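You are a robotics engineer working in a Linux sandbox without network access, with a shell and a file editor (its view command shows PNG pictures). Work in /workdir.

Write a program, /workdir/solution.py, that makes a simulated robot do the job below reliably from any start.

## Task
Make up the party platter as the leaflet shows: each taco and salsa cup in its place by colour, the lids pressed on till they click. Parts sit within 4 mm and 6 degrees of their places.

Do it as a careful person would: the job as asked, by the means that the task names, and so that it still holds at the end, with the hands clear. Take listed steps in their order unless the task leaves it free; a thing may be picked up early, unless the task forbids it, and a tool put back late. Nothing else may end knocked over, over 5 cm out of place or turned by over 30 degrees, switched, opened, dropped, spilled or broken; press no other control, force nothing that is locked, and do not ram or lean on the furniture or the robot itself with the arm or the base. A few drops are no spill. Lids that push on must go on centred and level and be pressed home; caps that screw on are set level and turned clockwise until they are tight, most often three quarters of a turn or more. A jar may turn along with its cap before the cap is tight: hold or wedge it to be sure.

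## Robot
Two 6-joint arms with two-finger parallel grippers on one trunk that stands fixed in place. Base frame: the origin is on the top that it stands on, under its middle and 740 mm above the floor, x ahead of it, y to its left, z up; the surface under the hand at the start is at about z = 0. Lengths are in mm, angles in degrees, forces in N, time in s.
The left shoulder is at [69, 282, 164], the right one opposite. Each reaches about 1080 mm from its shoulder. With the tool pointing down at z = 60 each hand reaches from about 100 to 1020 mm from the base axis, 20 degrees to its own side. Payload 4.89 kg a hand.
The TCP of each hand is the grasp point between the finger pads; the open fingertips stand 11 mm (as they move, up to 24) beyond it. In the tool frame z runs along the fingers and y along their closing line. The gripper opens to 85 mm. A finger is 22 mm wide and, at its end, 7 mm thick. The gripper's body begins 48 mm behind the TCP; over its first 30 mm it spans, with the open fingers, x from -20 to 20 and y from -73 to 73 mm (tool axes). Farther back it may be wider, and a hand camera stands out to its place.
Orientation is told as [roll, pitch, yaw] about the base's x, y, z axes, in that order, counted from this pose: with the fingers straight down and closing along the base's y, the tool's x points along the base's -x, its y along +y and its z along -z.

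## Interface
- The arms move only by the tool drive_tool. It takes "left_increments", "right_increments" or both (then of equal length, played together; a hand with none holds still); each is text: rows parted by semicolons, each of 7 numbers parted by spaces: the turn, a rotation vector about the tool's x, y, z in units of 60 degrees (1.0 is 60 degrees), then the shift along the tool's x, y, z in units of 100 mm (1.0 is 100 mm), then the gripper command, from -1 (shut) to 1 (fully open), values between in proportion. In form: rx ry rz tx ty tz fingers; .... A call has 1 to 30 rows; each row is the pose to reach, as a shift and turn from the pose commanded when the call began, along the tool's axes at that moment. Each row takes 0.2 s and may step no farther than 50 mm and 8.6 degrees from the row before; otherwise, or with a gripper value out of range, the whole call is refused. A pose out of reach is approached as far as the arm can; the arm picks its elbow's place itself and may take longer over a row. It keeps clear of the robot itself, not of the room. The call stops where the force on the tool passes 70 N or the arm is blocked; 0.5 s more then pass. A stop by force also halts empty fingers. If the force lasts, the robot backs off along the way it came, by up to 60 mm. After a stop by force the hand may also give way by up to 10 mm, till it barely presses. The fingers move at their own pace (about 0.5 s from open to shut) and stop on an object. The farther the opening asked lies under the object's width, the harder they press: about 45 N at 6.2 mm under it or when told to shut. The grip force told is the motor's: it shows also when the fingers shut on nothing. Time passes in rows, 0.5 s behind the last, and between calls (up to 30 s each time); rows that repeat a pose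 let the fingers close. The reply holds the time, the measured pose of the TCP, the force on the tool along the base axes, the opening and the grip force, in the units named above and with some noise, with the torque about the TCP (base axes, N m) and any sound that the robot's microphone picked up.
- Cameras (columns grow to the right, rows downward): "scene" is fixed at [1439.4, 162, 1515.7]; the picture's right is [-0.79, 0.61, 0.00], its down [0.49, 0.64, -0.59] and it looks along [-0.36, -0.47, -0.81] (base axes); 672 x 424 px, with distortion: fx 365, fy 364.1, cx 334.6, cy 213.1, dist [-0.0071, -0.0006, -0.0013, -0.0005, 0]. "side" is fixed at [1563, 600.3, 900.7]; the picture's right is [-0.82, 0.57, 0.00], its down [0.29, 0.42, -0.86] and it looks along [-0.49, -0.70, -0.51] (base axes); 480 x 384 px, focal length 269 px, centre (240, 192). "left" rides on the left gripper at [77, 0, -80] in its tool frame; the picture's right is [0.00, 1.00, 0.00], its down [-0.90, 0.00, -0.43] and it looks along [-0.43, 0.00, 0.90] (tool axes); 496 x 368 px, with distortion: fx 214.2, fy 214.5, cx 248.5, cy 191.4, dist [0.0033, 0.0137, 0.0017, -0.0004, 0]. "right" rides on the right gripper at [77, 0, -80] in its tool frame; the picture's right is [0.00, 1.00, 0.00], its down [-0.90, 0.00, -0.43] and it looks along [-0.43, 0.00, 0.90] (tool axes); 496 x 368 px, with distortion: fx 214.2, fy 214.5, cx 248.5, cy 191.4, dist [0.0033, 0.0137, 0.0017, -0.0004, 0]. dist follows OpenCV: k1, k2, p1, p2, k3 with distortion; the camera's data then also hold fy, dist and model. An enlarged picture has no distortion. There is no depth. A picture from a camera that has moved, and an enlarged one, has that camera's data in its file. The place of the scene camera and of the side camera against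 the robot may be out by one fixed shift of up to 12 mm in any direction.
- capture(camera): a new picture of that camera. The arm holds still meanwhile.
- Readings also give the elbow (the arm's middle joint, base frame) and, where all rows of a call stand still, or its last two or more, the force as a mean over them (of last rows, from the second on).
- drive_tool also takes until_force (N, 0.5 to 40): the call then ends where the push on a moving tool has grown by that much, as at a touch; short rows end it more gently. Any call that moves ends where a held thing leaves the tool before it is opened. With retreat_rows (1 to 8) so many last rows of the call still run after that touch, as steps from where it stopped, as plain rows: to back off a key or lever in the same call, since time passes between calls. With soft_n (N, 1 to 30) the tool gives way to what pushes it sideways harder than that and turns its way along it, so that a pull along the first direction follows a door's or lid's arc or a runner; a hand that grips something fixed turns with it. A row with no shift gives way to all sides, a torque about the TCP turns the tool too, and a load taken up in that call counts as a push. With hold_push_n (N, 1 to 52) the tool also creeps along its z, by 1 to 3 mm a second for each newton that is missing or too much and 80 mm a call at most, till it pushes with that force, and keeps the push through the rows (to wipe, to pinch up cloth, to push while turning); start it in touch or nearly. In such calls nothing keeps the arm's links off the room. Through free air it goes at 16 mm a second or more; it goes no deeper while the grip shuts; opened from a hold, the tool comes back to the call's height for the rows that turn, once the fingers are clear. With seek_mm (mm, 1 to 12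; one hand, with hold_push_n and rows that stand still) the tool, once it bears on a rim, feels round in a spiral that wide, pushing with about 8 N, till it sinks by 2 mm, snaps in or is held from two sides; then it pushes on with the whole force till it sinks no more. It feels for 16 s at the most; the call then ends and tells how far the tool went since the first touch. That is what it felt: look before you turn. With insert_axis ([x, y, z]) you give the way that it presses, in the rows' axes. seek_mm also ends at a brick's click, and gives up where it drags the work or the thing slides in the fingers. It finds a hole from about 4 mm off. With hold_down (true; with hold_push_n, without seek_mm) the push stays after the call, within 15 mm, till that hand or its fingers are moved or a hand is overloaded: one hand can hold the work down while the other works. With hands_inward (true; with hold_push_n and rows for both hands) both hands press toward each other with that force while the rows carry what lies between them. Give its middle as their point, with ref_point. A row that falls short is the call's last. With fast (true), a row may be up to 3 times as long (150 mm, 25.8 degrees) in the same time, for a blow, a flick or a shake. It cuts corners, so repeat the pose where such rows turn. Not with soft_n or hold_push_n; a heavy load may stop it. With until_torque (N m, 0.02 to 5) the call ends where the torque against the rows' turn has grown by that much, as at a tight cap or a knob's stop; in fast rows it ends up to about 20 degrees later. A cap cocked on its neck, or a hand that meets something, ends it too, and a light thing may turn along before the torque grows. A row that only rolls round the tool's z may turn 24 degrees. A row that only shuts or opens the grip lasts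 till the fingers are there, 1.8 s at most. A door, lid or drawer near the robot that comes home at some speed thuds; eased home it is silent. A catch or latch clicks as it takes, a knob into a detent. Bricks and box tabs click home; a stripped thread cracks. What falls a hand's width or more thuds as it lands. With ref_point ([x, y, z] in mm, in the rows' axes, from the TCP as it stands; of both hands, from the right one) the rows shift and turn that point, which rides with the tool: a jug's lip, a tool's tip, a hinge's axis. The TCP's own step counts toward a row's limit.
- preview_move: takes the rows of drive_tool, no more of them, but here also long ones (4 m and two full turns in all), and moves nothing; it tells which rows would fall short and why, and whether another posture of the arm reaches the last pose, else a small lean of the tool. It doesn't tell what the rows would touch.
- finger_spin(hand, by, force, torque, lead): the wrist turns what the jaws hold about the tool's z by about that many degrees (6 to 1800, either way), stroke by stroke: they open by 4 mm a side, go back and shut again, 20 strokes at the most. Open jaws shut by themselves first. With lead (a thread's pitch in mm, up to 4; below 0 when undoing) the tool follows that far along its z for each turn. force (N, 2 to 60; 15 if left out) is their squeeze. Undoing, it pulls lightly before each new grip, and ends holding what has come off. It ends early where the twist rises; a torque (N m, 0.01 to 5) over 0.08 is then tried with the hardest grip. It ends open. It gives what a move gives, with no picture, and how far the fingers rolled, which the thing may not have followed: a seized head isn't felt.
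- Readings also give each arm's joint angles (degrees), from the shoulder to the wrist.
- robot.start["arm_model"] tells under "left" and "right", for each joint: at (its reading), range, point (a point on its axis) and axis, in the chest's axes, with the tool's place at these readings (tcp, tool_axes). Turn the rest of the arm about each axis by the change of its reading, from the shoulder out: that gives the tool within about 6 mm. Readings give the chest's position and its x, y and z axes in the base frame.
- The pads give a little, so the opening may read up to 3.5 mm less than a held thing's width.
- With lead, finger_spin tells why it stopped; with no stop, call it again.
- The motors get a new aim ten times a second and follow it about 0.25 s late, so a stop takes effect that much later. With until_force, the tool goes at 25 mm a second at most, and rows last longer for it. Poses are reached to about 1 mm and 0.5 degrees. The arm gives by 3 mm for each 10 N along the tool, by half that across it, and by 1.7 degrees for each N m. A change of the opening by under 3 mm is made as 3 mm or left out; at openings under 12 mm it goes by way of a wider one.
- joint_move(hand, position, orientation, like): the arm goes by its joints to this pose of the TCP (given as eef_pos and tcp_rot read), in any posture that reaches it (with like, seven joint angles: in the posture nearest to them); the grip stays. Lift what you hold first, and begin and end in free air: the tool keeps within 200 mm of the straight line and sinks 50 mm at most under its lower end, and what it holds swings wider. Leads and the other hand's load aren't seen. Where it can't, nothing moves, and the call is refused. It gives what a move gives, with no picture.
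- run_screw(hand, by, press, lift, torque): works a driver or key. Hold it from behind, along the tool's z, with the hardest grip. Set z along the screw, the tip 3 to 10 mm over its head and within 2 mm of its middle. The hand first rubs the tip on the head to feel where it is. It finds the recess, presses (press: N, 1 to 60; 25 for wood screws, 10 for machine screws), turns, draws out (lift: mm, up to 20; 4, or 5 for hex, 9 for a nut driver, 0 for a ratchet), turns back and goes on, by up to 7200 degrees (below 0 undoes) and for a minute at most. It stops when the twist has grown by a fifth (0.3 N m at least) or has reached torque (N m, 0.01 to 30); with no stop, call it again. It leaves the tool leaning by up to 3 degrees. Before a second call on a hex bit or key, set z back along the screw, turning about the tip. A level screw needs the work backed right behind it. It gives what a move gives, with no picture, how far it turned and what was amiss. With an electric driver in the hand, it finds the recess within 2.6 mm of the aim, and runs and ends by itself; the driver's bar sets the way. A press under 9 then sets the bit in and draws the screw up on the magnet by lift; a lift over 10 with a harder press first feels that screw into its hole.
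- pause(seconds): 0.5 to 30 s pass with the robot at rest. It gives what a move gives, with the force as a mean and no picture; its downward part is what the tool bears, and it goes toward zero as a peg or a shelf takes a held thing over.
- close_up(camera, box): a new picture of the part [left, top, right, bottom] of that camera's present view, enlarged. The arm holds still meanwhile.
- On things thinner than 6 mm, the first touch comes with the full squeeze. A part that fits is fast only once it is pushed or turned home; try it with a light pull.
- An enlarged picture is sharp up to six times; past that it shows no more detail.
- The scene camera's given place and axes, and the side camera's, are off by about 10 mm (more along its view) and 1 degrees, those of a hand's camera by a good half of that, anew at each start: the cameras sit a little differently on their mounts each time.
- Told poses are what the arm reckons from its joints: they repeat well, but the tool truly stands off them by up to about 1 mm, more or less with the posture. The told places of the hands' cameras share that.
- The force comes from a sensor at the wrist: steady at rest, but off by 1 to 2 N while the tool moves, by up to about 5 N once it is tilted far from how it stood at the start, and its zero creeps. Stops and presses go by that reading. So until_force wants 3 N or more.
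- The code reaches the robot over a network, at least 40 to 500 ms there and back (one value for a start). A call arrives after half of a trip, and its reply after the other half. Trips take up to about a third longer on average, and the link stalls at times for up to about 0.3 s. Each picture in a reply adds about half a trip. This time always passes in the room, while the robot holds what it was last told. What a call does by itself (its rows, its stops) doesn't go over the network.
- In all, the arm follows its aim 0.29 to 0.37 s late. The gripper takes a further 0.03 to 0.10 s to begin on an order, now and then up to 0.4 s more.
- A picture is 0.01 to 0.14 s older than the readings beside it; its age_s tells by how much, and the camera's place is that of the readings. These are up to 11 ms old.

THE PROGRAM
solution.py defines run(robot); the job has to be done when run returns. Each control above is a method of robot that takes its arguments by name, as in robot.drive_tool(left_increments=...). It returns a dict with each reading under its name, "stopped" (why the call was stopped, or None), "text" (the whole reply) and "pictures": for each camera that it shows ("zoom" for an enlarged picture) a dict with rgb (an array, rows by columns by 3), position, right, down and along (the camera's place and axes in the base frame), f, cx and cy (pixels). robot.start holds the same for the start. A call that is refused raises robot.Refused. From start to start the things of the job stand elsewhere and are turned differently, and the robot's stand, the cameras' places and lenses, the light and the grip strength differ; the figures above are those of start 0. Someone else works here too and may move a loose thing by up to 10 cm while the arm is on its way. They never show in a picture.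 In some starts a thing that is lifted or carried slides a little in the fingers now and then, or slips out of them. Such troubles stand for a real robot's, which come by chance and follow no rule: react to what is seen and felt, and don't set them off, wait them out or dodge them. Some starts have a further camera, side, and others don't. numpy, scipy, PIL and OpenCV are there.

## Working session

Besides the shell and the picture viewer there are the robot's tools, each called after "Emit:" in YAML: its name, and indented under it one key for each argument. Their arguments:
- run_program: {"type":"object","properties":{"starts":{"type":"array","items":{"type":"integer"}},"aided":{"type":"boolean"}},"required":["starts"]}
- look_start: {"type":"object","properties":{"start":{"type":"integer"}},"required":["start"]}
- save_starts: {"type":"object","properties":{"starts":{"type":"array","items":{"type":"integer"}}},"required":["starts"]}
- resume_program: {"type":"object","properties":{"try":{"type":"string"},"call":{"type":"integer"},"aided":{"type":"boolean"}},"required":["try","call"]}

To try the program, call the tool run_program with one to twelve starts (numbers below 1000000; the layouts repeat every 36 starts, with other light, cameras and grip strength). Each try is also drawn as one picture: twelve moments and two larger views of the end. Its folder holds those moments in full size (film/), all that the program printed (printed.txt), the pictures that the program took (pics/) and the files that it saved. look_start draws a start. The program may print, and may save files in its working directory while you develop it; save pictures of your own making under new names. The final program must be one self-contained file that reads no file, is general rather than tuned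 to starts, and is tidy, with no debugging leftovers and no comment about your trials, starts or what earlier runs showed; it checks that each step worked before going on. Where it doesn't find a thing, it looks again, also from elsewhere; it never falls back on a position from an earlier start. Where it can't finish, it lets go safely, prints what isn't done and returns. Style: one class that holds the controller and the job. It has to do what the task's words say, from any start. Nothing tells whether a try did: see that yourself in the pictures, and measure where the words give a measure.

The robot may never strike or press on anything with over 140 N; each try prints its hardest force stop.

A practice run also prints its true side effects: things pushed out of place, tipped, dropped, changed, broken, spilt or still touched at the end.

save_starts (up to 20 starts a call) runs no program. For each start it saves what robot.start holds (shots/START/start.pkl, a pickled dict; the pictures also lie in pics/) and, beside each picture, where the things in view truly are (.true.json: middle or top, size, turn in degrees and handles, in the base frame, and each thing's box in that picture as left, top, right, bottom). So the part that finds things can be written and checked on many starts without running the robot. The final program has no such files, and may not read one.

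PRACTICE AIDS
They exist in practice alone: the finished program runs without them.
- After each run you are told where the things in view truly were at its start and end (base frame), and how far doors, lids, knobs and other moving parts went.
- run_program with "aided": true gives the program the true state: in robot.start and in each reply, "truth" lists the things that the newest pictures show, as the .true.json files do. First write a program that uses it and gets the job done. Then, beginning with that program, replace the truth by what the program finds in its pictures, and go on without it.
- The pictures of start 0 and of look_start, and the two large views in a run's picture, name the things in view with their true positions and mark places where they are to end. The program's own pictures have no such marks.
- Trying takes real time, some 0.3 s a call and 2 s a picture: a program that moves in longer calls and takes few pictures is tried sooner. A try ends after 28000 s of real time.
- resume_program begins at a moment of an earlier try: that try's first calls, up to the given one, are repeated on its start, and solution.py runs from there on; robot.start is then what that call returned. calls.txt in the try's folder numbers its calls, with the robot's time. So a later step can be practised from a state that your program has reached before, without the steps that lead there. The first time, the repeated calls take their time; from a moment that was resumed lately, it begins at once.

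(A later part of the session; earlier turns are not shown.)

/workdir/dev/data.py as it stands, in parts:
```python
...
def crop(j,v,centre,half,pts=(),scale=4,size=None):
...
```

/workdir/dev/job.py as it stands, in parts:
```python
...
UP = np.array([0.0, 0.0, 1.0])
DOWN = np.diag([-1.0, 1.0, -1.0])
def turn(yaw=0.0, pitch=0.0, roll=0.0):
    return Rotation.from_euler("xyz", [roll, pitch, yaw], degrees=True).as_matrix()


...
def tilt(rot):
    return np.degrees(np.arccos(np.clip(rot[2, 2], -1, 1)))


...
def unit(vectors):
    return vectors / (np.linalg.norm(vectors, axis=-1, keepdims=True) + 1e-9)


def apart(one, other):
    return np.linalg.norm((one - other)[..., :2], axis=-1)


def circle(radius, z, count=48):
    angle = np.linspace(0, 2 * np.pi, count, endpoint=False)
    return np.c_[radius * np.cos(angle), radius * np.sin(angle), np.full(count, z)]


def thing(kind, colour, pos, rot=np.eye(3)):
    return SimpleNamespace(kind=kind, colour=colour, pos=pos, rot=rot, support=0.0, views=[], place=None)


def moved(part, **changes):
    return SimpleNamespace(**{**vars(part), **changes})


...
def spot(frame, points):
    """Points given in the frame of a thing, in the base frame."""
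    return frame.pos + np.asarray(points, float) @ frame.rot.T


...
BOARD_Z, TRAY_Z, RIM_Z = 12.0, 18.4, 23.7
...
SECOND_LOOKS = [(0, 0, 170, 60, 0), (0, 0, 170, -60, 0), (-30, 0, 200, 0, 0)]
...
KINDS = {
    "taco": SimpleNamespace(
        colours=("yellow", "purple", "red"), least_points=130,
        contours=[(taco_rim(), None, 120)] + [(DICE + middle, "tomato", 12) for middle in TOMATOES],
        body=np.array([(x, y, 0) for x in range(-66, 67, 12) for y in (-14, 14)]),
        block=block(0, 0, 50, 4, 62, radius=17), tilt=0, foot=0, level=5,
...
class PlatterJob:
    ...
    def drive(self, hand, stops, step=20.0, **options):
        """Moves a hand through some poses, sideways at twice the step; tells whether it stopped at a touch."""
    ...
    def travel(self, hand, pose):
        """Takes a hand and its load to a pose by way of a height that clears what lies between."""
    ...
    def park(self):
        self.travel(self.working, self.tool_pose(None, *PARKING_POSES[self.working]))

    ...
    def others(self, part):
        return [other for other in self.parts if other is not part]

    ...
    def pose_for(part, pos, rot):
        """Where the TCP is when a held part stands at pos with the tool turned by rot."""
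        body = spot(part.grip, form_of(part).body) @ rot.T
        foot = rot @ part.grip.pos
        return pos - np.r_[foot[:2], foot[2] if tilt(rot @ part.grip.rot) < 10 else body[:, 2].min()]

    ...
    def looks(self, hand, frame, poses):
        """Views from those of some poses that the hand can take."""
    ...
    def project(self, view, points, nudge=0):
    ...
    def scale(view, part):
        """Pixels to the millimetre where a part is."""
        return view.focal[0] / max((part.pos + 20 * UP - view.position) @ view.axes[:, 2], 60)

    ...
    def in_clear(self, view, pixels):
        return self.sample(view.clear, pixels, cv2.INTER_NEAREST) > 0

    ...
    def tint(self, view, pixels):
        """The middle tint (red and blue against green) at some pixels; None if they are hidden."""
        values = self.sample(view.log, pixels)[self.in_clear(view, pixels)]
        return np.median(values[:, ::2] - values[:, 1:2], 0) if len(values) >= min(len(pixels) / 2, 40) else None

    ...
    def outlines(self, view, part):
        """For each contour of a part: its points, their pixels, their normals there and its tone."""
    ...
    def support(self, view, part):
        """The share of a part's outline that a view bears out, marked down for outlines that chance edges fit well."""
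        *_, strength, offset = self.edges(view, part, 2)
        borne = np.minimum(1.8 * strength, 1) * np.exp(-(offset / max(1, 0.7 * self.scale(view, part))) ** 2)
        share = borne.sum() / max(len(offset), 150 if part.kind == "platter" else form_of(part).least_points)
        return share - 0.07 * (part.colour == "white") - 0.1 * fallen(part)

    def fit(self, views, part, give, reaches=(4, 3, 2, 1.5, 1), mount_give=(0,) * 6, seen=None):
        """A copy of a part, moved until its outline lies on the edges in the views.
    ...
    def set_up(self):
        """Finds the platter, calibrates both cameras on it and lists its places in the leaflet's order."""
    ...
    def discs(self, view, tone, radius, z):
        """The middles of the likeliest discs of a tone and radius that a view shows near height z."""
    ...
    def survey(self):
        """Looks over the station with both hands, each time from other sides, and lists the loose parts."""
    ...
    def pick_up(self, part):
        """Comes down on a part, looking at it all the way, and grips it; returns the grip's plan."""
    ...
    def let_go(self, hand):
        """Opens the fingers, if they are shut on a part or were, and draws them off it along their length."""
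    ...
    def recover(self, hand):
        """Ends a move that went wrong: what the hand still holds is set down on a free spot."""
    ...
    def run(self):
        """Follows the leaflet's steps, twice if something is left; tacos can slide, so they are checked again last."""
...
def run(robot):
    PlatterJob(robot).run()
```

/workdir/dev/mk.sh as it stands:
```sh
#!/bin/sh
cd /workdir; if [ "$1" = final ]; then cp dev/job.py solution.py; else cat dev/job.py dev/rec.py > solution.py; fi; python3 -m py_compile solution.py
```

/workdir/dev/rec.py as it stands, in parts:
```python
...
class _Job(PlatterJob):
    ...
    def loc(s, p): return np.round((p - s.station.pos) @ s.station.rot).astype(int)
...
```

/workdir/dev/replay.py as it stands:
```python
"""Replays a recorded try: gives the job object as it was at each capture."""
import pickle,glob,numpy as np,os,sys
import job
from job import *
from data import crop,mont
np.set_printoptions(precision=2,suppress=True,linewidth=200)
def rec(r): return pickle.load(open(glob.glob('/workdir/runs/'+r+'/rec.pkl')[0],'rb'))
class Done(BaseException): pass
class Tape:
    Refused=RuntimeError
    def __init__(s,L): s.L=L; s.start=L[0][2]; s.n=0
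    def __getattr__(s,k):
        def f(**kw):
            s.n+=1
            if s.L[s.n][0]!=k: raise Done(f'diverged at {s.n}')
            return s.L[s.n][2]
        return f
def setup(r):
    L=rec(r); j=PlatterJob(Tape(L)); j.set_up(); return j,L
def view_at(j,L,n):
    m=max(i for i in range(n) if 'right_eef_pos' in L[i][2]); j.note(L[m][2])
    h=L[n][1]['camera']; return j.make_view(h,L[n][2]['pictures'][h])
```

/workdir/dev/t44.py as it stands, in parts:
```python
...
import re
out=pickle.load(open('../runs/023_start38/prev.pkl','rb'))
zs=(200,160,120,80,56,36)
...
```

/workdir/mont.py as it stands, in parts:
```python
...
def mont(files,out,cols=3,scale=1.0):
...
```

Emit:
run_program:
  starts: [32,68]
  aided: true

```text
start 32: the program ran to its end; ended at 249 s after 95 calls; force stops 0; side effects: none; picture: runs/042_start32/film.png
truly, at the start (base frame, mm): party platter middle [489.0, -80.0, 37.0], turned 89.0 degrees; yellow taco middle [397.0, -383.0, 43.0], turned 179.0 degrees; purple taco middle [531.0, 224.0, 43.0], turned 179.0 degrees; red taco middle [411.0, 227.0, 43.0], turned 179.0 degrees; yellow taco middle [517.0, -386.0, 43.0], turned 179.0 degrees; purple taco middle [457.0, -384.0, 43.0], turned 179.0 degrees; red taco middle [471.0, 226.0, 43.0], turned 179.0 degrees; red salsa cup middle [726.0, -448.0, 22.0], turned -80.0 degrees; green salsa cup middle [680.0, -192.0, 29.0], turned 124.0 degrees; white salsa cup middle [643.0, -329.0, 29.0], turned 89.0 degrees; cup lid middle [664.0, -33.0, 18.0], turned -49.0 degrees; cup lid middle [674.0, 66.0, 18.0], turned 49.0 degrees; cup lid middle [656.0, 246.0, 18.0], turned 89.0 degrees; green prep board middle [429.0, -79.0, 6.0], turned 89.0 degrees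; taco rail middle [457.0, -384.0, 34.0], turned 179.0 degrees; taco rail middle [471.0, 226.0, 34.0], turned 179.0 degrees
truly, at the end (base frame, mm): party platter middle [489.0, -80.0, 37.0], turned 89.0 degrees; yellow taco middle [397.0, -383.0, 43.0], turned 179.0 degrees; purple taco middle [531.0, 224.0, 43.0], turned 179.0 degrees; red taco middle [411.0, 227.0, 43.0], turned 179.0 degrees; yellow taco middle [517.0, -386.0, 43.0], turned 179.0 degrees; purple taco middle [457.0, -384.0, 43.0], turned 179.0 degrees; red taco middle [471.0, 226.0, 43.0], turned 179.0 degrees; red salsa cup middle [726.0, -448.0, 22.0], turned -80.0 degrees; green salsa cup middle [680.0, -192.0, 29.0], turned 124.0 degrees; white salsa cup middle [643.0, -329.0, 29.0], turned 89.0 degrees; cup lid middle [664.0, -33.0, 18.0], turned -49.0 degrees; cup lid middle [674.0, 66.0, 18.0], turned 49.0 degrees; cup lid middle [656.0, 246.0, 18.0], turned 89.0 degrees; taco rail middle [457.0, -384.0, 34.0], turned 179.0 degrees; loose red shirt middle [378.0, 497.0, 44.0], its own corners (two of the hem, then the upper outer ends) [[473.0, 506.0, 5.0], [368.0, 478.0, 2.0], [459.0, 626.0, 12.0], [448.0, 437.0, 1.0]], the middle of its top edge [267.0, 530.0, 5.0], 12% lying open; green prep board middle [429.0, -79.0, 6.0], turned 89.0 degrees
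40 survey 1 missing [[], ['red'], []]
58 survey 2 missing [[], ['red'], []]
76 survey 3 missing [[], ['red'], []]
94 survey 4 missing [[], ['red'], []]
t 249.2 calls 95

start 68: the program ran to its end; ended at 250 s after 94 calls; force stops 0; side effects: none; picture: runs/042_start68/film.png
truly, at the start (base frame, mm): party platter middle [489.0, -80.0, 37.0], turned 89.0 degrees; yellow taco middle [397.0, -383.0, 43.0], turned 179.0 degrees; purple taco middle [531.0, 224.0, 43.0], turned 179.0 degrees; red taco middle [411.0, 227.0, 43.0], turned 179.0 degrees; yellow taco middle [517.0, -386.0, 43.0], turned 179.0 degrees; purple taco middle [457.0, -384.0, 43.0], turned 179.0 degrees; red taco middle [471.0, 226.0, 43.0], turned 179.0 degrees; red salsa cup middle [726.0, -448.0, 22.0], turned -80.0 degrees; green salsa cup middle [680.0, -192.0, 29.0], turned 124.0 degrees; white salsa cup middle [643.0, -329.0, 29.0], turned 89.0 degrees; cup lid middle [664.0, -33.0, 18.0], turned -49.0 degrees; cup lid middle [674.0, 66.0, 18.0], turned 49.0 degrees; cup lid middle [656.0, 246.0, 18.0], turned 89.0 degrees; taco rail middle [457.0, -384.0, 34.0], turned 179.0 degrees; green prep board middle [429.0, -79.0, 6.0], turned 89.0 degrees; platter leaflet middle [262.0, -75.0, 145.0], turned 89.0 degrees
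truly, at the end (base frame, mm): party platter middle [489.0, -80.0, 37.0], turned 89.0 degrees; yellow taco middle [397.0, -383.0, 43.0], turned 179.0 degrees; purple taco middle [531.0, 224.0, 43.0], turned 179.0 degrees; red taco middle [411.0, 227.0, 43.0], turned 179.0 degrees; yellow taco middle [517.0, -386.0, 43.0], turned 179.0 degrees; purple taco middle [457.0, -384.0, 43.0], turned 179.0 degrees; red taco middle [471.0, 226.0, 43.0], turned 179.0 degrees; red salsa cup middle [726.0, -448.0, 22.0], turned -80.0 degrees; green salsa cup middle [680.0, -192.0, 29.0], turned 124.0 degrees; white salsa cup middle [643.0, -329.0, 29.0], turned 89.0 degrees; cup lid middle [664.0, -33.0, 18.0], turned -49.0 degrees; cup lid middle [674.0, 66.0, 18.0], turned 49.0 degrees; cup lid middle [656.0, 246.0, 18.0], turned 89.0 degrees; taco rail middle [457.0, -384.0, 34.0], turned 179.0 degrees; loose red shirt middle [378.0, 497.0, 44.0], its own corners (two of the hem, then the upper outer ends) [[473.0, 506.0, 5.0], [368.0, 478.0, 2.0], [459.0, 626.0, 12.0], [448.0, 437.0, 1.0]], the middle of its top edge [267.0, 530.0, 5.0], 12% lying open; green prep board middle [429.0, -79.0, 6.0], turned 89.0 degrees
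40 survey 1 missing [[], ['red'], []]
59 survey 2 missing [[], ['red'], []]
75 survey 3 missing [[], ['red'], []]
93 survey 4 missing [[], ['red'], []]
t 249.6 calls 94
```

```bash
cd /workdir && sh dev/mk.sh final && cd dev && cat > t50.py <<'E'
from replay import *
ims=[]
for r in ('042_start32','042_start68'):
    j,L=setup(r)
    C=np.array([726.,-448,22])
    for n in range(24,len(L)):
        if L[n][0]!='capture': continue
        v=view_at(j,L,n); u=j.project(v,C)
        if not j.in_clear(v,u[None])[0]: continue
        like=thing('cup','red',BOARD_Z*UP)
        ds=[p for p in j.discs(v,'red',24,40) if apart(p,C)<50]
        ring=u+circle(7*j.scale(v,moved(like,pos=C)),0,12)[:,:2]
        print(r,n,'cam',v.position.round(),'px',u.round(),'tint',j.tint(v,ring),'discs',[(p-C).round() for p in ds])
        ims.append(crop(j,v,C,32,scale=4))
mont(ims,'/workdir/v.png',6)
E
python3 t50.py
```

```text
042_start32 38 cam [ 343. -397.  319.] px [227. 299.] tint [0.09 0.05] discs []
042_start32 40 cam [ 494. -330.  307.] px [181. 211.] tint [0.1  0.05] discs [array([-13.,   5.,  18.])]
042_start32 50 cam [538. 102. 319.] px [139. 346.] tint [0.14 0.04] discs []
042_start32 58 cam [ 522. -268.  307.] px [262. 227.] tint [0.13 0.04] discs []
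042_start32 76 cam [ 519. -393.  307.] px [112. 142.] tint [0.11 0.05] discs [array([-12.,   2.,  18.])]
042_start32 86 cam [593. 126. 320.] px [310. 355.] tint [0.14 0.04] discs []
042_start32 90 cam [ 355. -367.  298.] px [209. 305.] tint [0.09 0.05] discs []
042_start32 92 cam [ 422. -321.  319.] px [461. 175.] tint [0.07 0.06] discs []
042_start32 94 cam [ 585. -245.  307.] px [339. 194.] tint [0.15 0.04] discs []
042_start68 38 cam [ 347. -399.  320.] px [229. 296.] tint [0.09 0.06] discs [array([-11.,   1.,  18.])]
042_start68 40 cam [ 496. -332.  307.] px [185. 212.] tint [0.09 0.07] discs [array([-12.,   4.,  18.])]
042_start68 55 cam [ 377. -422.  300.] px [ 95. 248.] tint [0.12 0.04] discs []
042_start68 59 cam [ 523. -271.  308.] px [262. 227.] tint [0.12 0.05] discs []
042_start68 75 cam [ 521. -394.  307.] px [124. 147.] tint [0.12 0.05] discs [array([-11.,   1.,  18.])]
042_start68 85 cam [594. 123. 318.] px [310. 352.] tint [0.03 0.03] discs []
042_start68 89 cam [ 358. -369.  300.] px [214. 300.] tint [0.06 0.07] discs [array([-10.,   3.,  18.])]
042_start68 91 cam [ 424. -324.  319.] px [448. 177.] tint [0.08 0.07] discs [array([-13.,   5.,  18.])]
042_start68 93 cam [ 585. -247.  308.] px [336. 196.] tint [0.12 0.06] discs []
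```

View /workdir/v.png

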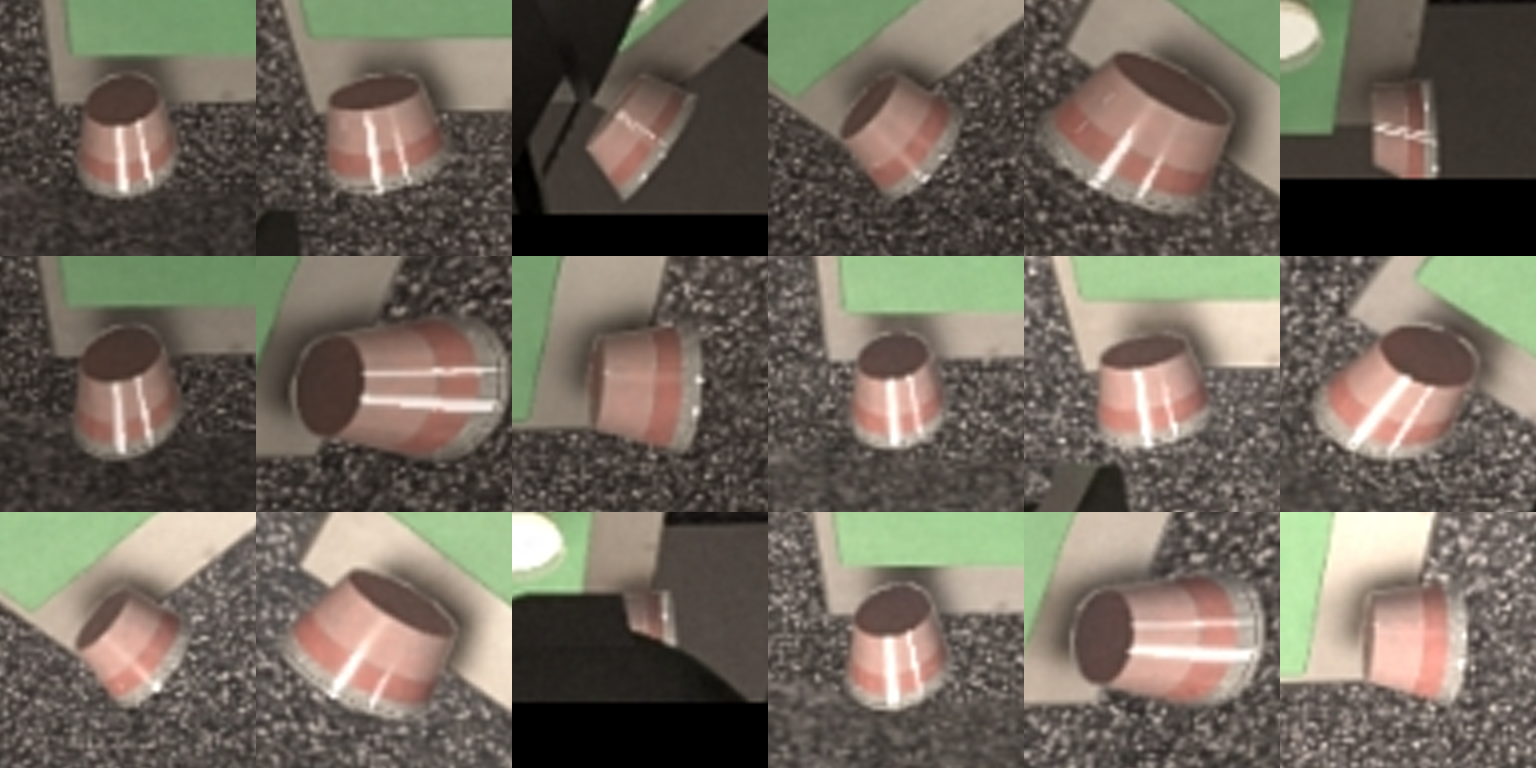

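```bash
cd /workdir/dev && cat > t51.py <<'E'
from replay import *
ims=[]
for r in ('042_start32','042_start68'):
    j,L=setup(r)
    C=np.array([726.,-448,22]); V=[]
    for n in range(24,len(L)):
        if L[n][0]!='capture': continue
        v=view_at(j,L,n); u=j.project(v,C)
        if j.in_clear(v,j.project(v,C+circle(25,0,8))).all(): V.append((n,v))
    best=max((j.fit([v for _,v in V],thing('cup','red',C-turn(y,0,77)@(16.5*UP),turn(y,0,77)),[10,10,3,4,4,10]) for y in range(60,130,10)),key=lambda p:p.support)
    print(r,'centre',spot(best,16.5*UP),'axis',best.rot[:,2],'tilt',tilt(best.rot))
    for n,v in V:
        one=j.fit([v],best,[10,10,4,4,4,4])
        ds={t:[round(float(apart(p,C))) for p in j.discs(v,t,24,z) if apart(p,C)<30] for t,z in (('red',40),('white',40),('clear',25))}
        ds['red25']=[round(float(apart(p,C))) for p in j.discs(v,'red',22,25) if apart(p,C)<30]
        wall=spot(best,np.concatenate([circle(19+z*.2,z,24) for z in (20,23,26)])); nrm=unit(wall-spot(best,23*UP)); k=((v.position-wall)*nrm).sum(1)/np.linalg.norm(v.position-wall,axis=1)>0.4
        print(n,'s true %.2f one %.2f'%(j.support(v,best),one.support),ds,'band',j.tint(v,j.project(v,wall[k])))
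        ims.append(crop(j,v,C,32,[(next(j.outlines(v,best))[1],(0,255,255))],scale=4))
mont(ims,'/workdir/v.png',7)
E
python3 t51.py; ls -d ../runs/*/rec.pkl | tr '\n' ' ' | sed 's#../runs/##g; s#/rec.pkl##g'
```

```text
042_start32 centre [ 726.87 -448.81   21.87] axis [0.97 0.05 0.23] tilt 76.68751256908969
38 s true 0.63 one 0.74 {'red': [], 'white': [1], 'clear': [21], 'red25': []} band [0.2  0.04]
40 s true 0.67 one 0.68 {'red': [14], 'white': [6], 'clear': [11], 'red25': []} band [0.22 0.04]
58 s true 0.71 one 0.71 {'red': [], 'white': [7], 'clear': [10], 'red25': []} band [0.26 0.04]
76 s true 0.66 one 0.71 {'red': [12], 'white': [5], 'clear': [11], 'red25': [3]} band [0.27 0.04]
86 s true 0.12 one 0.64 {'red': [], 'white': [], 'clear': [], 'red25': []} band [0.08 0.04]
90 s true 0.66 one 0.75 {'red': [], 'white': [2], 'clear': [23], 'red25': []} band [0.19 0.04]
92 s true 0.66 one 0.70 {'red': [], 'white': [], 'clear': [], 'red25': []} band [0.18 0.04]
94 s true 0.66 one 0.71 {'red': [], 'white': [14], 'clear': [12], 'red25': []} band [0.26 0.03]
042_start68 centre [ 727.46 -447.85   21.22] axis [0.97 0.06 0.22] tilt 77.13964468514094
38 s true 0.58 one 0.62 {'red': [11], 'white': [2], 'clear': [19], 'red25': [13]} band [0.19 0.05]
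40 s true 0.59 one 0.66 {'red': [12], 'white': [4], 'clear': [12], 'red25': [4]} band [0.18 0.05]
59 s true 0.62 one 0.67 {'red': [], 'white': [5], 'clear': [9], 'red25': [4]} band [0.23 0.05]
75 s true 0.55 one 0.61 {'red': [11], 'white': [1], 'clear': [11], 'red25': [4]} band [0.24 0.04]
85 s true 0.17 one 0.19 {'red': [], 'white': [], 'clear': [], 'red25': []} band [0.08 0.04]
89 s true 0.67 one 0.69 {'red': [11], 'white': [2], 'clear': [21], 'red25': [13]} band [0.16 0.05]
91 s true 0.60 one 0.70 {'red': [13], 'white': [17], 'clear': [], 'red25': []} band [0.2  0.06]
93 s true 0.62 one 0.63 {'red': [], 'white': [8], 'clear': [6], 'red25': []} band [0.25 0.05]
015_start1 016_start1 016_start10 017_start10 018_start0 018_start18 018_start2 018_start24 018_start4 018_start6 019_start15 019_start19 019_start22 019_start3 019_start54 019_start7 020_start13 020_start9 021_start38 021_start41 021_start44 021_start46 021_start48 021_start50 022_start38 024_start44 025_start44 026_start44 027_start44 028_start38 029_start38 030_start38 030_start52 030_start57 030_start59 030_start82 030_start90 031_start72 031_start76 031_start77 031_start80 031_start83 031_start86 031_start88 031_start92 032_start72 032_start73 032_start75 032_start78 032_start79 032_start84 032_start87 032_start91 035_start115 035_start126 035_start127 035_start74 035_start78 035_start96 036_start109 036_start117 036_start121 036_start133 037_start109 037_start116 037_start117 037_start131 042_start32 042_start68 
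```

View /workdir/v.png

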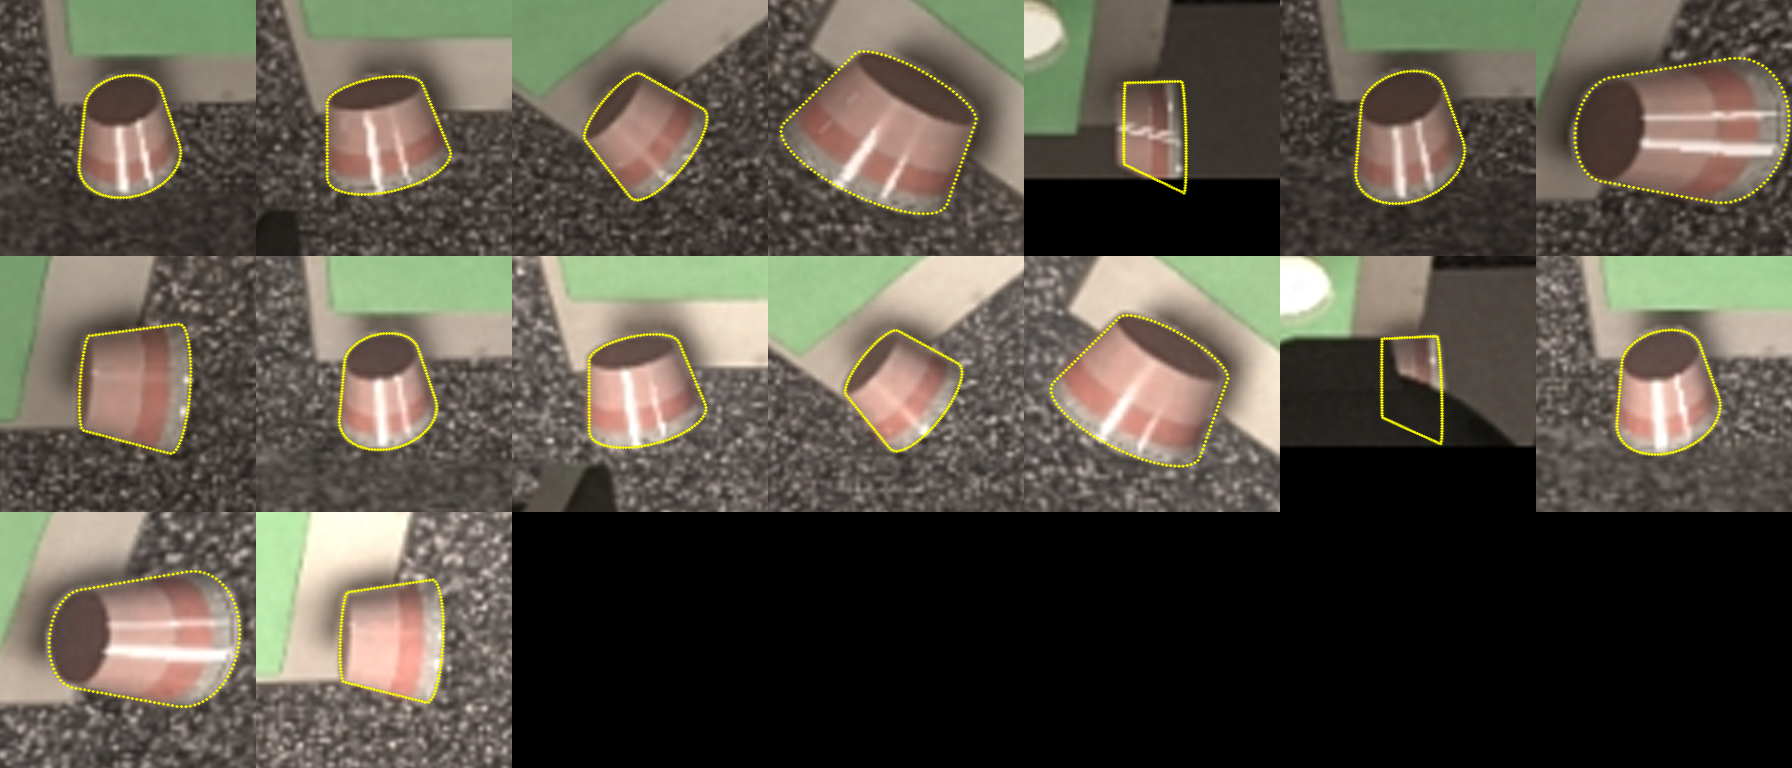

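```bash
cd /workdir/dev && cat > t52.py <<'E'
from replay import *
import collections
res=collections.defaultdict(list); ims=[]
for r in ('042_start32','042_start68','035_start115','035_start126','035_start127','035_start74','035_start78','035_start96','032_start73','032_start84','030_start82','017_start10'):
    try: j,L=setup(r)
    except BaseException as e: print(r,e); continue
    T={}
    for k,kw,o in L[:45]:
        for t in o.get('truth') or []:
            if 'salsa' in t['name']: T.setdefault(t['name'],t)
    for n in range(3,41):
        if L[n][0]!='capture': continue
        v=view_at(j,L,n)
        for name,t in T.items():
            if t['tilt']>5: continue
            p=thing('cup',name.split()[0],np.array(t['centre'])-17*UP)
            wall=spot(p,np.concatenate([circle(19+z*.2,z,36) for z in (21,23,25)])); nrm=unit(unit((wall-p.pos)*[1,1,0])-0.2*UP)
            k=((v.position-wall)*nrm).sum(1)/np.linalg.norm(v.position-wall,axis=1)>0.3
            if k.sum()<12: continue
            tt=j.tint(v,j.project(v,wall[k]))
            if tt is not None: res[p.colour].append(tt)
for c,v in res.items():
    v=np.array(v); print(c,len(v),np.percentile(v,[5,25,50,75,95],axis=0).T, 'hue',np.percentile(np.degrees(np.arctan2(v[:,1],v[:,0])),[5,50,95]))
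E
python3 t52.py
```

```text
green 88 [[-0.25 -0.23 -0.22 -0.2  -0.17]
 [-0.37 -0.29 -0.24 -0.2  -0.17]] hue [-141.87 -131.29 -120.95]
white 61 [[-0.15 -0.12 -0.11 -0.09 -0.07]
 [-0.17 -0.14 -0.12 -0.1  -0.07]] hue [-141.01 -132.2  -122.81]
red 55 [[ 0.02  0.09  0.14  0.18  0.25]
 [-0.13 -0.08 -0.05 -0.04 -0.02]] hue [-81.51 -21.5   -5.48]
```

```bash
cd /workdir && cat > dev/x9.py <<'E'


# experiment: lays the cups on their sides
def topple(s, part, yaw, at):
    form = KINDS['cup']; keep = form.yaws, form.leans
    form.yaws, form.leans = (0,), (-30,)
    try: s.pick_up(part)
    finally: form.yaws, form.leans = keep
    rot = turn(yaw, 40) @ DOWN
    pos = spot(s.station, at)
    s.travel('right', (s.pose_for(part, pos, rot) + 30 * UP, rot))
    s.drive('right', [(s.pose_for(part, pos, rot) + 1 * UP, rot)], 5, until_force=4)
    s.let_go('right')
    s.parts = s.others(part)
def _run(s):
    s.set_up(); s.survey()
    seed = int(abs(s.robot.start['left_eef_pos'][0] * 10)); rng = np.random.default_rng(seed)
    for colour in ('green', 'red', 'white'):
        part = next(p for p in s.parts if p.kind == 'cup' and p.colour == colour)
        local = s.loc(part.pos)
        try: topple(s, part, rng.choice([-120, -75, -30, 0, 30, 75, 120]), (160, max(local[1], -330), 12))
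        except Setback as e: print('topple', colour, e); s.recover('right')
        frame = moved(s.station, pos=part.pos * [1, 1, 0])
        s.looks('right', frame, SECOND_LOOKS + [(0, 0, 120, 0, 0), (0, 0, 70, 90, 0)])
    print('toppled', s.robot.n)
    if FULL: return PlatterJob.run(s)
    for _ in range(2): s.survey()
    s.park()
_Job.run = _run
E
(cat dev/job.py dev/rec.py dev/x9.py; echo "FULL = False") > solution.py
```

```text
(no output)
```

Emit:
run_program:
  starts: [62,65]
  aided: true

```text
start 62: the program ran to its end; ended at 306 s after 144 calls; force stops 0; side effects: none; picture: runs/043_start62/film.png
truly, at the start (base frame, mm): party platter middle [494.0, -72.0, 37.0], turned 89.0 degrees; yellow taco middle [402.0, -375.0, 43.0], turned 179.0 degrees; purple taco middle [536.0, 232.0, 43.0], turned 179.0 degrees; red taco middle [416.0, 235.0, 43.0], turned 179.0 degrees; yellow taco middle [522.0, -378.0, 43.0], turned 179.0 degrees; purple taco middle [462.0, -376.0, 43.0], turned 179.0 degrees; red taco middle [476.0, 233.0, 43.0], turned 179.0 degrees; red salsa cup middle [680.0, -388.0, 29.0], turned 146.0 degrees; green salsa cup middle [650.0, -150.0, 29.0], turned 100.0 degrees; white salsa cup middle [696.0, -275.0, 29.0], turned 158.0 degrees; cup lid middle [674.0, 42.0, 18.0], turned 28.0 degrees; cup lid middle [659.0, 169.0, 18.0], turned 89.0 degrees; cup lid middle [659.0, 305.0, 18.0], turned -10.0 degrees; green prep board middle [434.0, -71.0, 6.0], turned 89.0 degrees; taco rail middle [476.0, 233.0, 34.0], turned 179.0 degrees; platter leaflet middle [267.0, -67.0, 145.0], turned 89.0 degrees
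truly, at the end (base frame, mm): party platter middle [494.0, -72.0, 37.0], turned 89.0 degrees; yellow taco middle [402.0, -375.0, 43.0], turned 179.0 degrees; purple taco middle [536.0, 232.0, 43.0], turned 179.0 degrees; red taco middle [416.0, 235.0, 43.0], turned 179.0 degrees; yellow taco middle [522.0, -378.0, 43.0], turned 179.0 degrees; purple taco middle [462.0, -376.0, 43.0], turned 179.0 degrees; red taco middle [476.0, 233.0, 43.0], turned 179.0 degrees; red salsa cup middle [640.0, -406.0, 34.0], turned -15.0 degrees; green salsa cup middle [658.0, -131.0, 34.0], turned 168.0 degrees; white salsa cup middle [663.0, -274.0, 29.0], turned -158.0 degrees; cup lid middle [674.0, 42.0, 18.0], turned 28.0 degrees; cup lid middle [659.0, 169.0, 18.0], turned 89.0 degrees; cup lid middle [659.0, 305.0, 18.0], turned -10.0 degrees; taco rail middle [462.0, -376.0, 34.0], turned 179.0 degrees; loose red shirt middle [378.0, 497.0, 44.0], its own corners (two of the hem, then the upper outer ends) [[473.0, 506.0, 5.0], [368.0, 478.0, 2.0], [459.0, 626.0, 12.0], [448.0, 437.0, 1.0]], the middle of its top edge [267.0, 530.0, 5.0], 12% lying open; green prep board middle [434.0, -71.0, 6.0], turned 89.0 degrees
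41 survey 1 missing [[], [], []]
49 grip right yaw 0 lean -30 cost 41 w 50.4 f 18.0 [16.9  0.  38.3]
71 grip right yaw 0 lean -30 cost 41 w 50.4 f 17.7 [16.  -0.  39.4]
94 grip right yaw 0 lean -30 cost 41 w 51.2 f 18.3 [17.   0.  37.8]
!!! LEANT 95 the right upper arm leant on something, up to 46 N  [687.1, -272.4, 103.8] [-0.1, 26.9, 0.1]
topple white stopped in row 13 (right hand): the arm was blocked (upper arm on something outside); the commanded pose is now the measured one
toppled 109
127 survey 2 missing [[], ['red', 'green'], []]
143 survey 3 missing [[], ['red', 'green'], []]
t 306.2 calls 144

start 65: the program ran to its end; ended at 322 s after 144 calls; force stops 0; side effects: none; picture: runs/043_start65/film.png
truly, at the start (base frame, mm): party platter middle [500.0, -70.0, 37.0], turned 90.0 degrees; yellow taco middle [415.0, -375.0, 43.0], turned -180.0 degrees; purple taco middle [588.0, 371.0, 14.0], turned -79.0 degrees; red taco middle [415.0, 235.0, 43.0], turned -180.0 degrees; yellow taco middle [535.0, -375.0, 43.0], turned -180.0 degrees; purple taco middle [475.0, -375.0, 43.0], turned -180.0 degrees; red taco middle [475.0, 235.0, 43.0], turned -180.0 degrees; red salsa cup middle [690.0, -326.0, 29.0], turned -120.0 degrees; green salsa cup middle [672.0, -124.0, 29.0], turned 17.0 degrees; white salsa cup middle [694.0, -201.0, 29.0], turned -103.0 degrees; cup lid middle [660.0, 90.0, 18.0], turned 90.0 degrees; cup lid middle [660.0, 175.0, 18.0], turned 90.0 degrees; cup lid middle [660.0, 260.0, 18.0], turned 90.0 degrees; taco rail middle [475.0, 235.0, 34.0], turned -180.0 degrees; loose red shirt middle [378.0, 497.0, 44.0], its own corners (two of the hem, then the upper outer ends) [[473.0, 507.0, 5.0], [368.0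, 478.0, 2.0], [458.0, 627.0, 12.0], [448.0, 438.0, 1.0]], the middle of its top edge [267.0, 530.0, 5.0], 12% lying open; taco rail middle [475.0, -375.0, 34.0], turned -180.0 degrees
truly, at the end (base frame, mm): party platter middle [500.0, -70.0, 37.0], turned 90.0 degrees; yellow taco middle [415.0, -375.0, 43.0], turned -180.0 degrees; purple taco middle [588.0, 371.0, 14.0], turned -79.0 degrees; red taco middle [415.0, 235.0, 43.0], turned -180.0 degrees; yellow taco middle [535.0, -375.0, 43.0], turned -180.0 degrees; purple taco middle [475.0, -375.0, 43.0], turned -180.0 degrees; red taco middle [475.0, 235.0, 43.0], turned -180.0 degrees; red salsa cup middle [673.0, -310.0, 29.0], turned -75.0 degrees; green salsa cup middle [643.0, -113.0, 34.0], turned 84.0 degrees; white salsa cup middle [674.0, -190.0, 29.0], turned -57.0 degrees; cup lid middle [660.0, 90.0, 18.0], turned 90.0 degrees; cup lid middle [660.0, 175.0, 18.0], turned 90.0 degrees; cup lid middle [660.0, 260.0, 18.0], turned 90.0 degrees; taco rail middle [475.0, -375.0, 34.0], turned -180.0 degrees; loose red shirt middle [378.0, 497.0, 44.0], its own corners (two of the hem, then the upper outer ends) [[473.0, 507.0, 5.0], [368.0, 478.0, 2.0], [458.0, 627.0, 12.0], [448.0, 438.0, 1.0]], the middle of its top edge [267.0, 530.0, 5.0], 12% lying open; green prep board middle [440.0, -70.0, 6.0], turned 90.0 degrees
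39 survey 1 missing [[], [], []]
47 grip right yaw 0 lean -30 cost 41 w 51.2 f 17.9 [16.8  0.  37.7]
71 grip right yaw 0 lean -30 cost 51 w 50.8 f 16.8 [15.1 -0.  39.5]
!!! LEANT 72 the right upper arm leant on something, up to 96 N  [693.4, -306.5, 108.1] [-1.0, 38.5, 29.4]
topple red stopped in row 20 (right hand): the arm was blocked (upper arm on something outside); the commanded pose is now the measured one
!!! LEANT 73 the right upper arm leant on something, up to 48 N  [669.5, -312.4, 114.1] [-0.1, -25.1, 45.2]
94 grip right yaw 0 lean -30 cost 41 w 50.4 f 16.8 [16.5 -0.  37.9]
!!! LEANT 95 the right upper arm leant on something, up to 110 N  [685.2, -181.5, 120.4] [-2.0, 36.3, 27.8]
topple white stopped in row 19 (right hand): the arm was blocked (upper arm on something outside); the commanded pose is now the measured one
!!! LEANT 96 the right upper arm leant on something, up to 26 N  [671.6, -190.6, 112.7] [0.2, -25.2, 44.9]
toppled 109
127 survey 2 missing [[], ['green'], []]
143 survey 3 missing [[], [], []]
t 321.7 calls 144
```

```bash
cd /workdir && sh dev/mk.sh final && cd dev && cat > t53.py <<'E'
from replay import *
import collections
ims=[]; DATA=[]
for r,lo in (('043_start62',50),('043_start65',50),('042_start32',24),('042_start68',24),('017_start10',24),('030_start82',24),('021_start46',24)):
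    try: j,L=setup(r)
    except BaseException as e: print(r,e); continue
    groups=collections.defaultdict(list)
    for n in range(lo,len(L)):
        if L[n][0]!='capture': continue
        for t in L[n][2].get('truth') or []:
            if 'salsa' in t['name'] and 70<t['tilt']<85 and t['centre'][2]<36:
                v=view_at(j,L,n); C=np.array(t['centre'],float)
                if j.in_clear(v,j.project(v,C+circle(25,0,8))).all() and np.linalg.norm(v.position-C)<480: groups[t['name'],tuple(np.round(C/8))].append((n,v,C))
    for (name,_),V in groups.items():
        if len(V)<2: continue
        C=V[0][2]; col=name.split()[0]
        best=max((j.fit([v for _,v,_ in V[:6]],thing('cup',col,C-turn(y,0,77)@(16.5*UP),turn(y,0,77)),[3,3,2,2,2,10]) for y in range(0,360,20)),key=lambda p:p.support)
        DATA.append((r,col,best.pos,best.rot,[n for n,_,_ in V]))
        out=[]
        for n,v,_ in V:
            band=spot(best,circle(23.5,23)); band=band[band[:,2]>band[:,2].mean()+8]
            tt=j.tint(v,j.project(v,band)); out.append(tt)
            if len(out)<=6 and r[:3]!='042': ims.append(crop(j,v,C,32,[(j.project(v,band),(0,255,255))],scale=3))
        out=np.array(out); print(r,col,C,'axis',best.rot[:,2],'s%.2f'%best.support,len(V)); print('   ',' '.join('%.2f/%d'%(np.hypot(*t),np.degrees(np.arctan2(t[1],t[0]))) for t in out))
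pickle.dump(DATA,open('fallen.pkl','wb'))
mont(ims,'/workdir/v.png',9)
E
python3 t53.py
```

```text
043_start62 green [ 658. -131.   34.] axis [0.25 0.95 0.19] s0.69 12
    0.15/-126 0.18/-125 0.19/-124 0.13/-126 0.07/-142 0.21/-122 0.20/-125 0.22/-120 0.22/-122 0.18/-124 0.20/-124 0.22/-124
043_start62 red [ 640. -406.   34.] axis [-0.45 -0.86  0.22] s0.68 9
    0.25/6 0.25/6 0.23/6 0.21/7 0.24/5 0.27/6 0.26/6 0.25/5 0.28/3
043_start65 green [ 643. -113.   34.] axis [-0.55  0.8   0.22] s0.77 12
    0.17/-121 0.20/-124 0.21/-121 0.15/-126 0.23/-120 0.16/-122 0.13/-126 0.17/-123 0.10/-129 0.23/-118 0.23/-122 0.26/-122
042_start32 red [ 726. -448.   22.] axis [0.97 0.07 0.22] s0.70 6
    0.25/7 0.27/7 0.27/6 0.21/7 0.28/6 0.29/6
042_start68 red [ 726. -448.   22.] axis [0.97 0.05 0.22] s0.65 6
    0.24/10 0.24/9 0.27/8 0.21/13 0.25/11 0.27/10
017_start10 white [ 729. -330.   22.] axis [ 0.97 -0.11  0.2 ] s0.62 7
    0.01/148 0.02/162 0.03/156 0.01/177 0.01/-138 0.02/-136 0.02/-139
030_start82 white [ 729. -330.   22.] axis [ 0.98 -0.1   0.19] s0.52 11
    0.02/167 0.02/171 0.02/155 0.02/-177 0.01/-169 0.02/-179 0.02/168 0.02/159 0.02/-160 0.02/-176 0.02/-144
021_start46 white [ 729. -330.   22.] axis [ 0.97 -0.11  0.2 ] s0.57 7
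    0.01/-161 0.04/-168 0.01/-153 0.01/-178 0.02/-131 0.02/-151 0.04/-139
```

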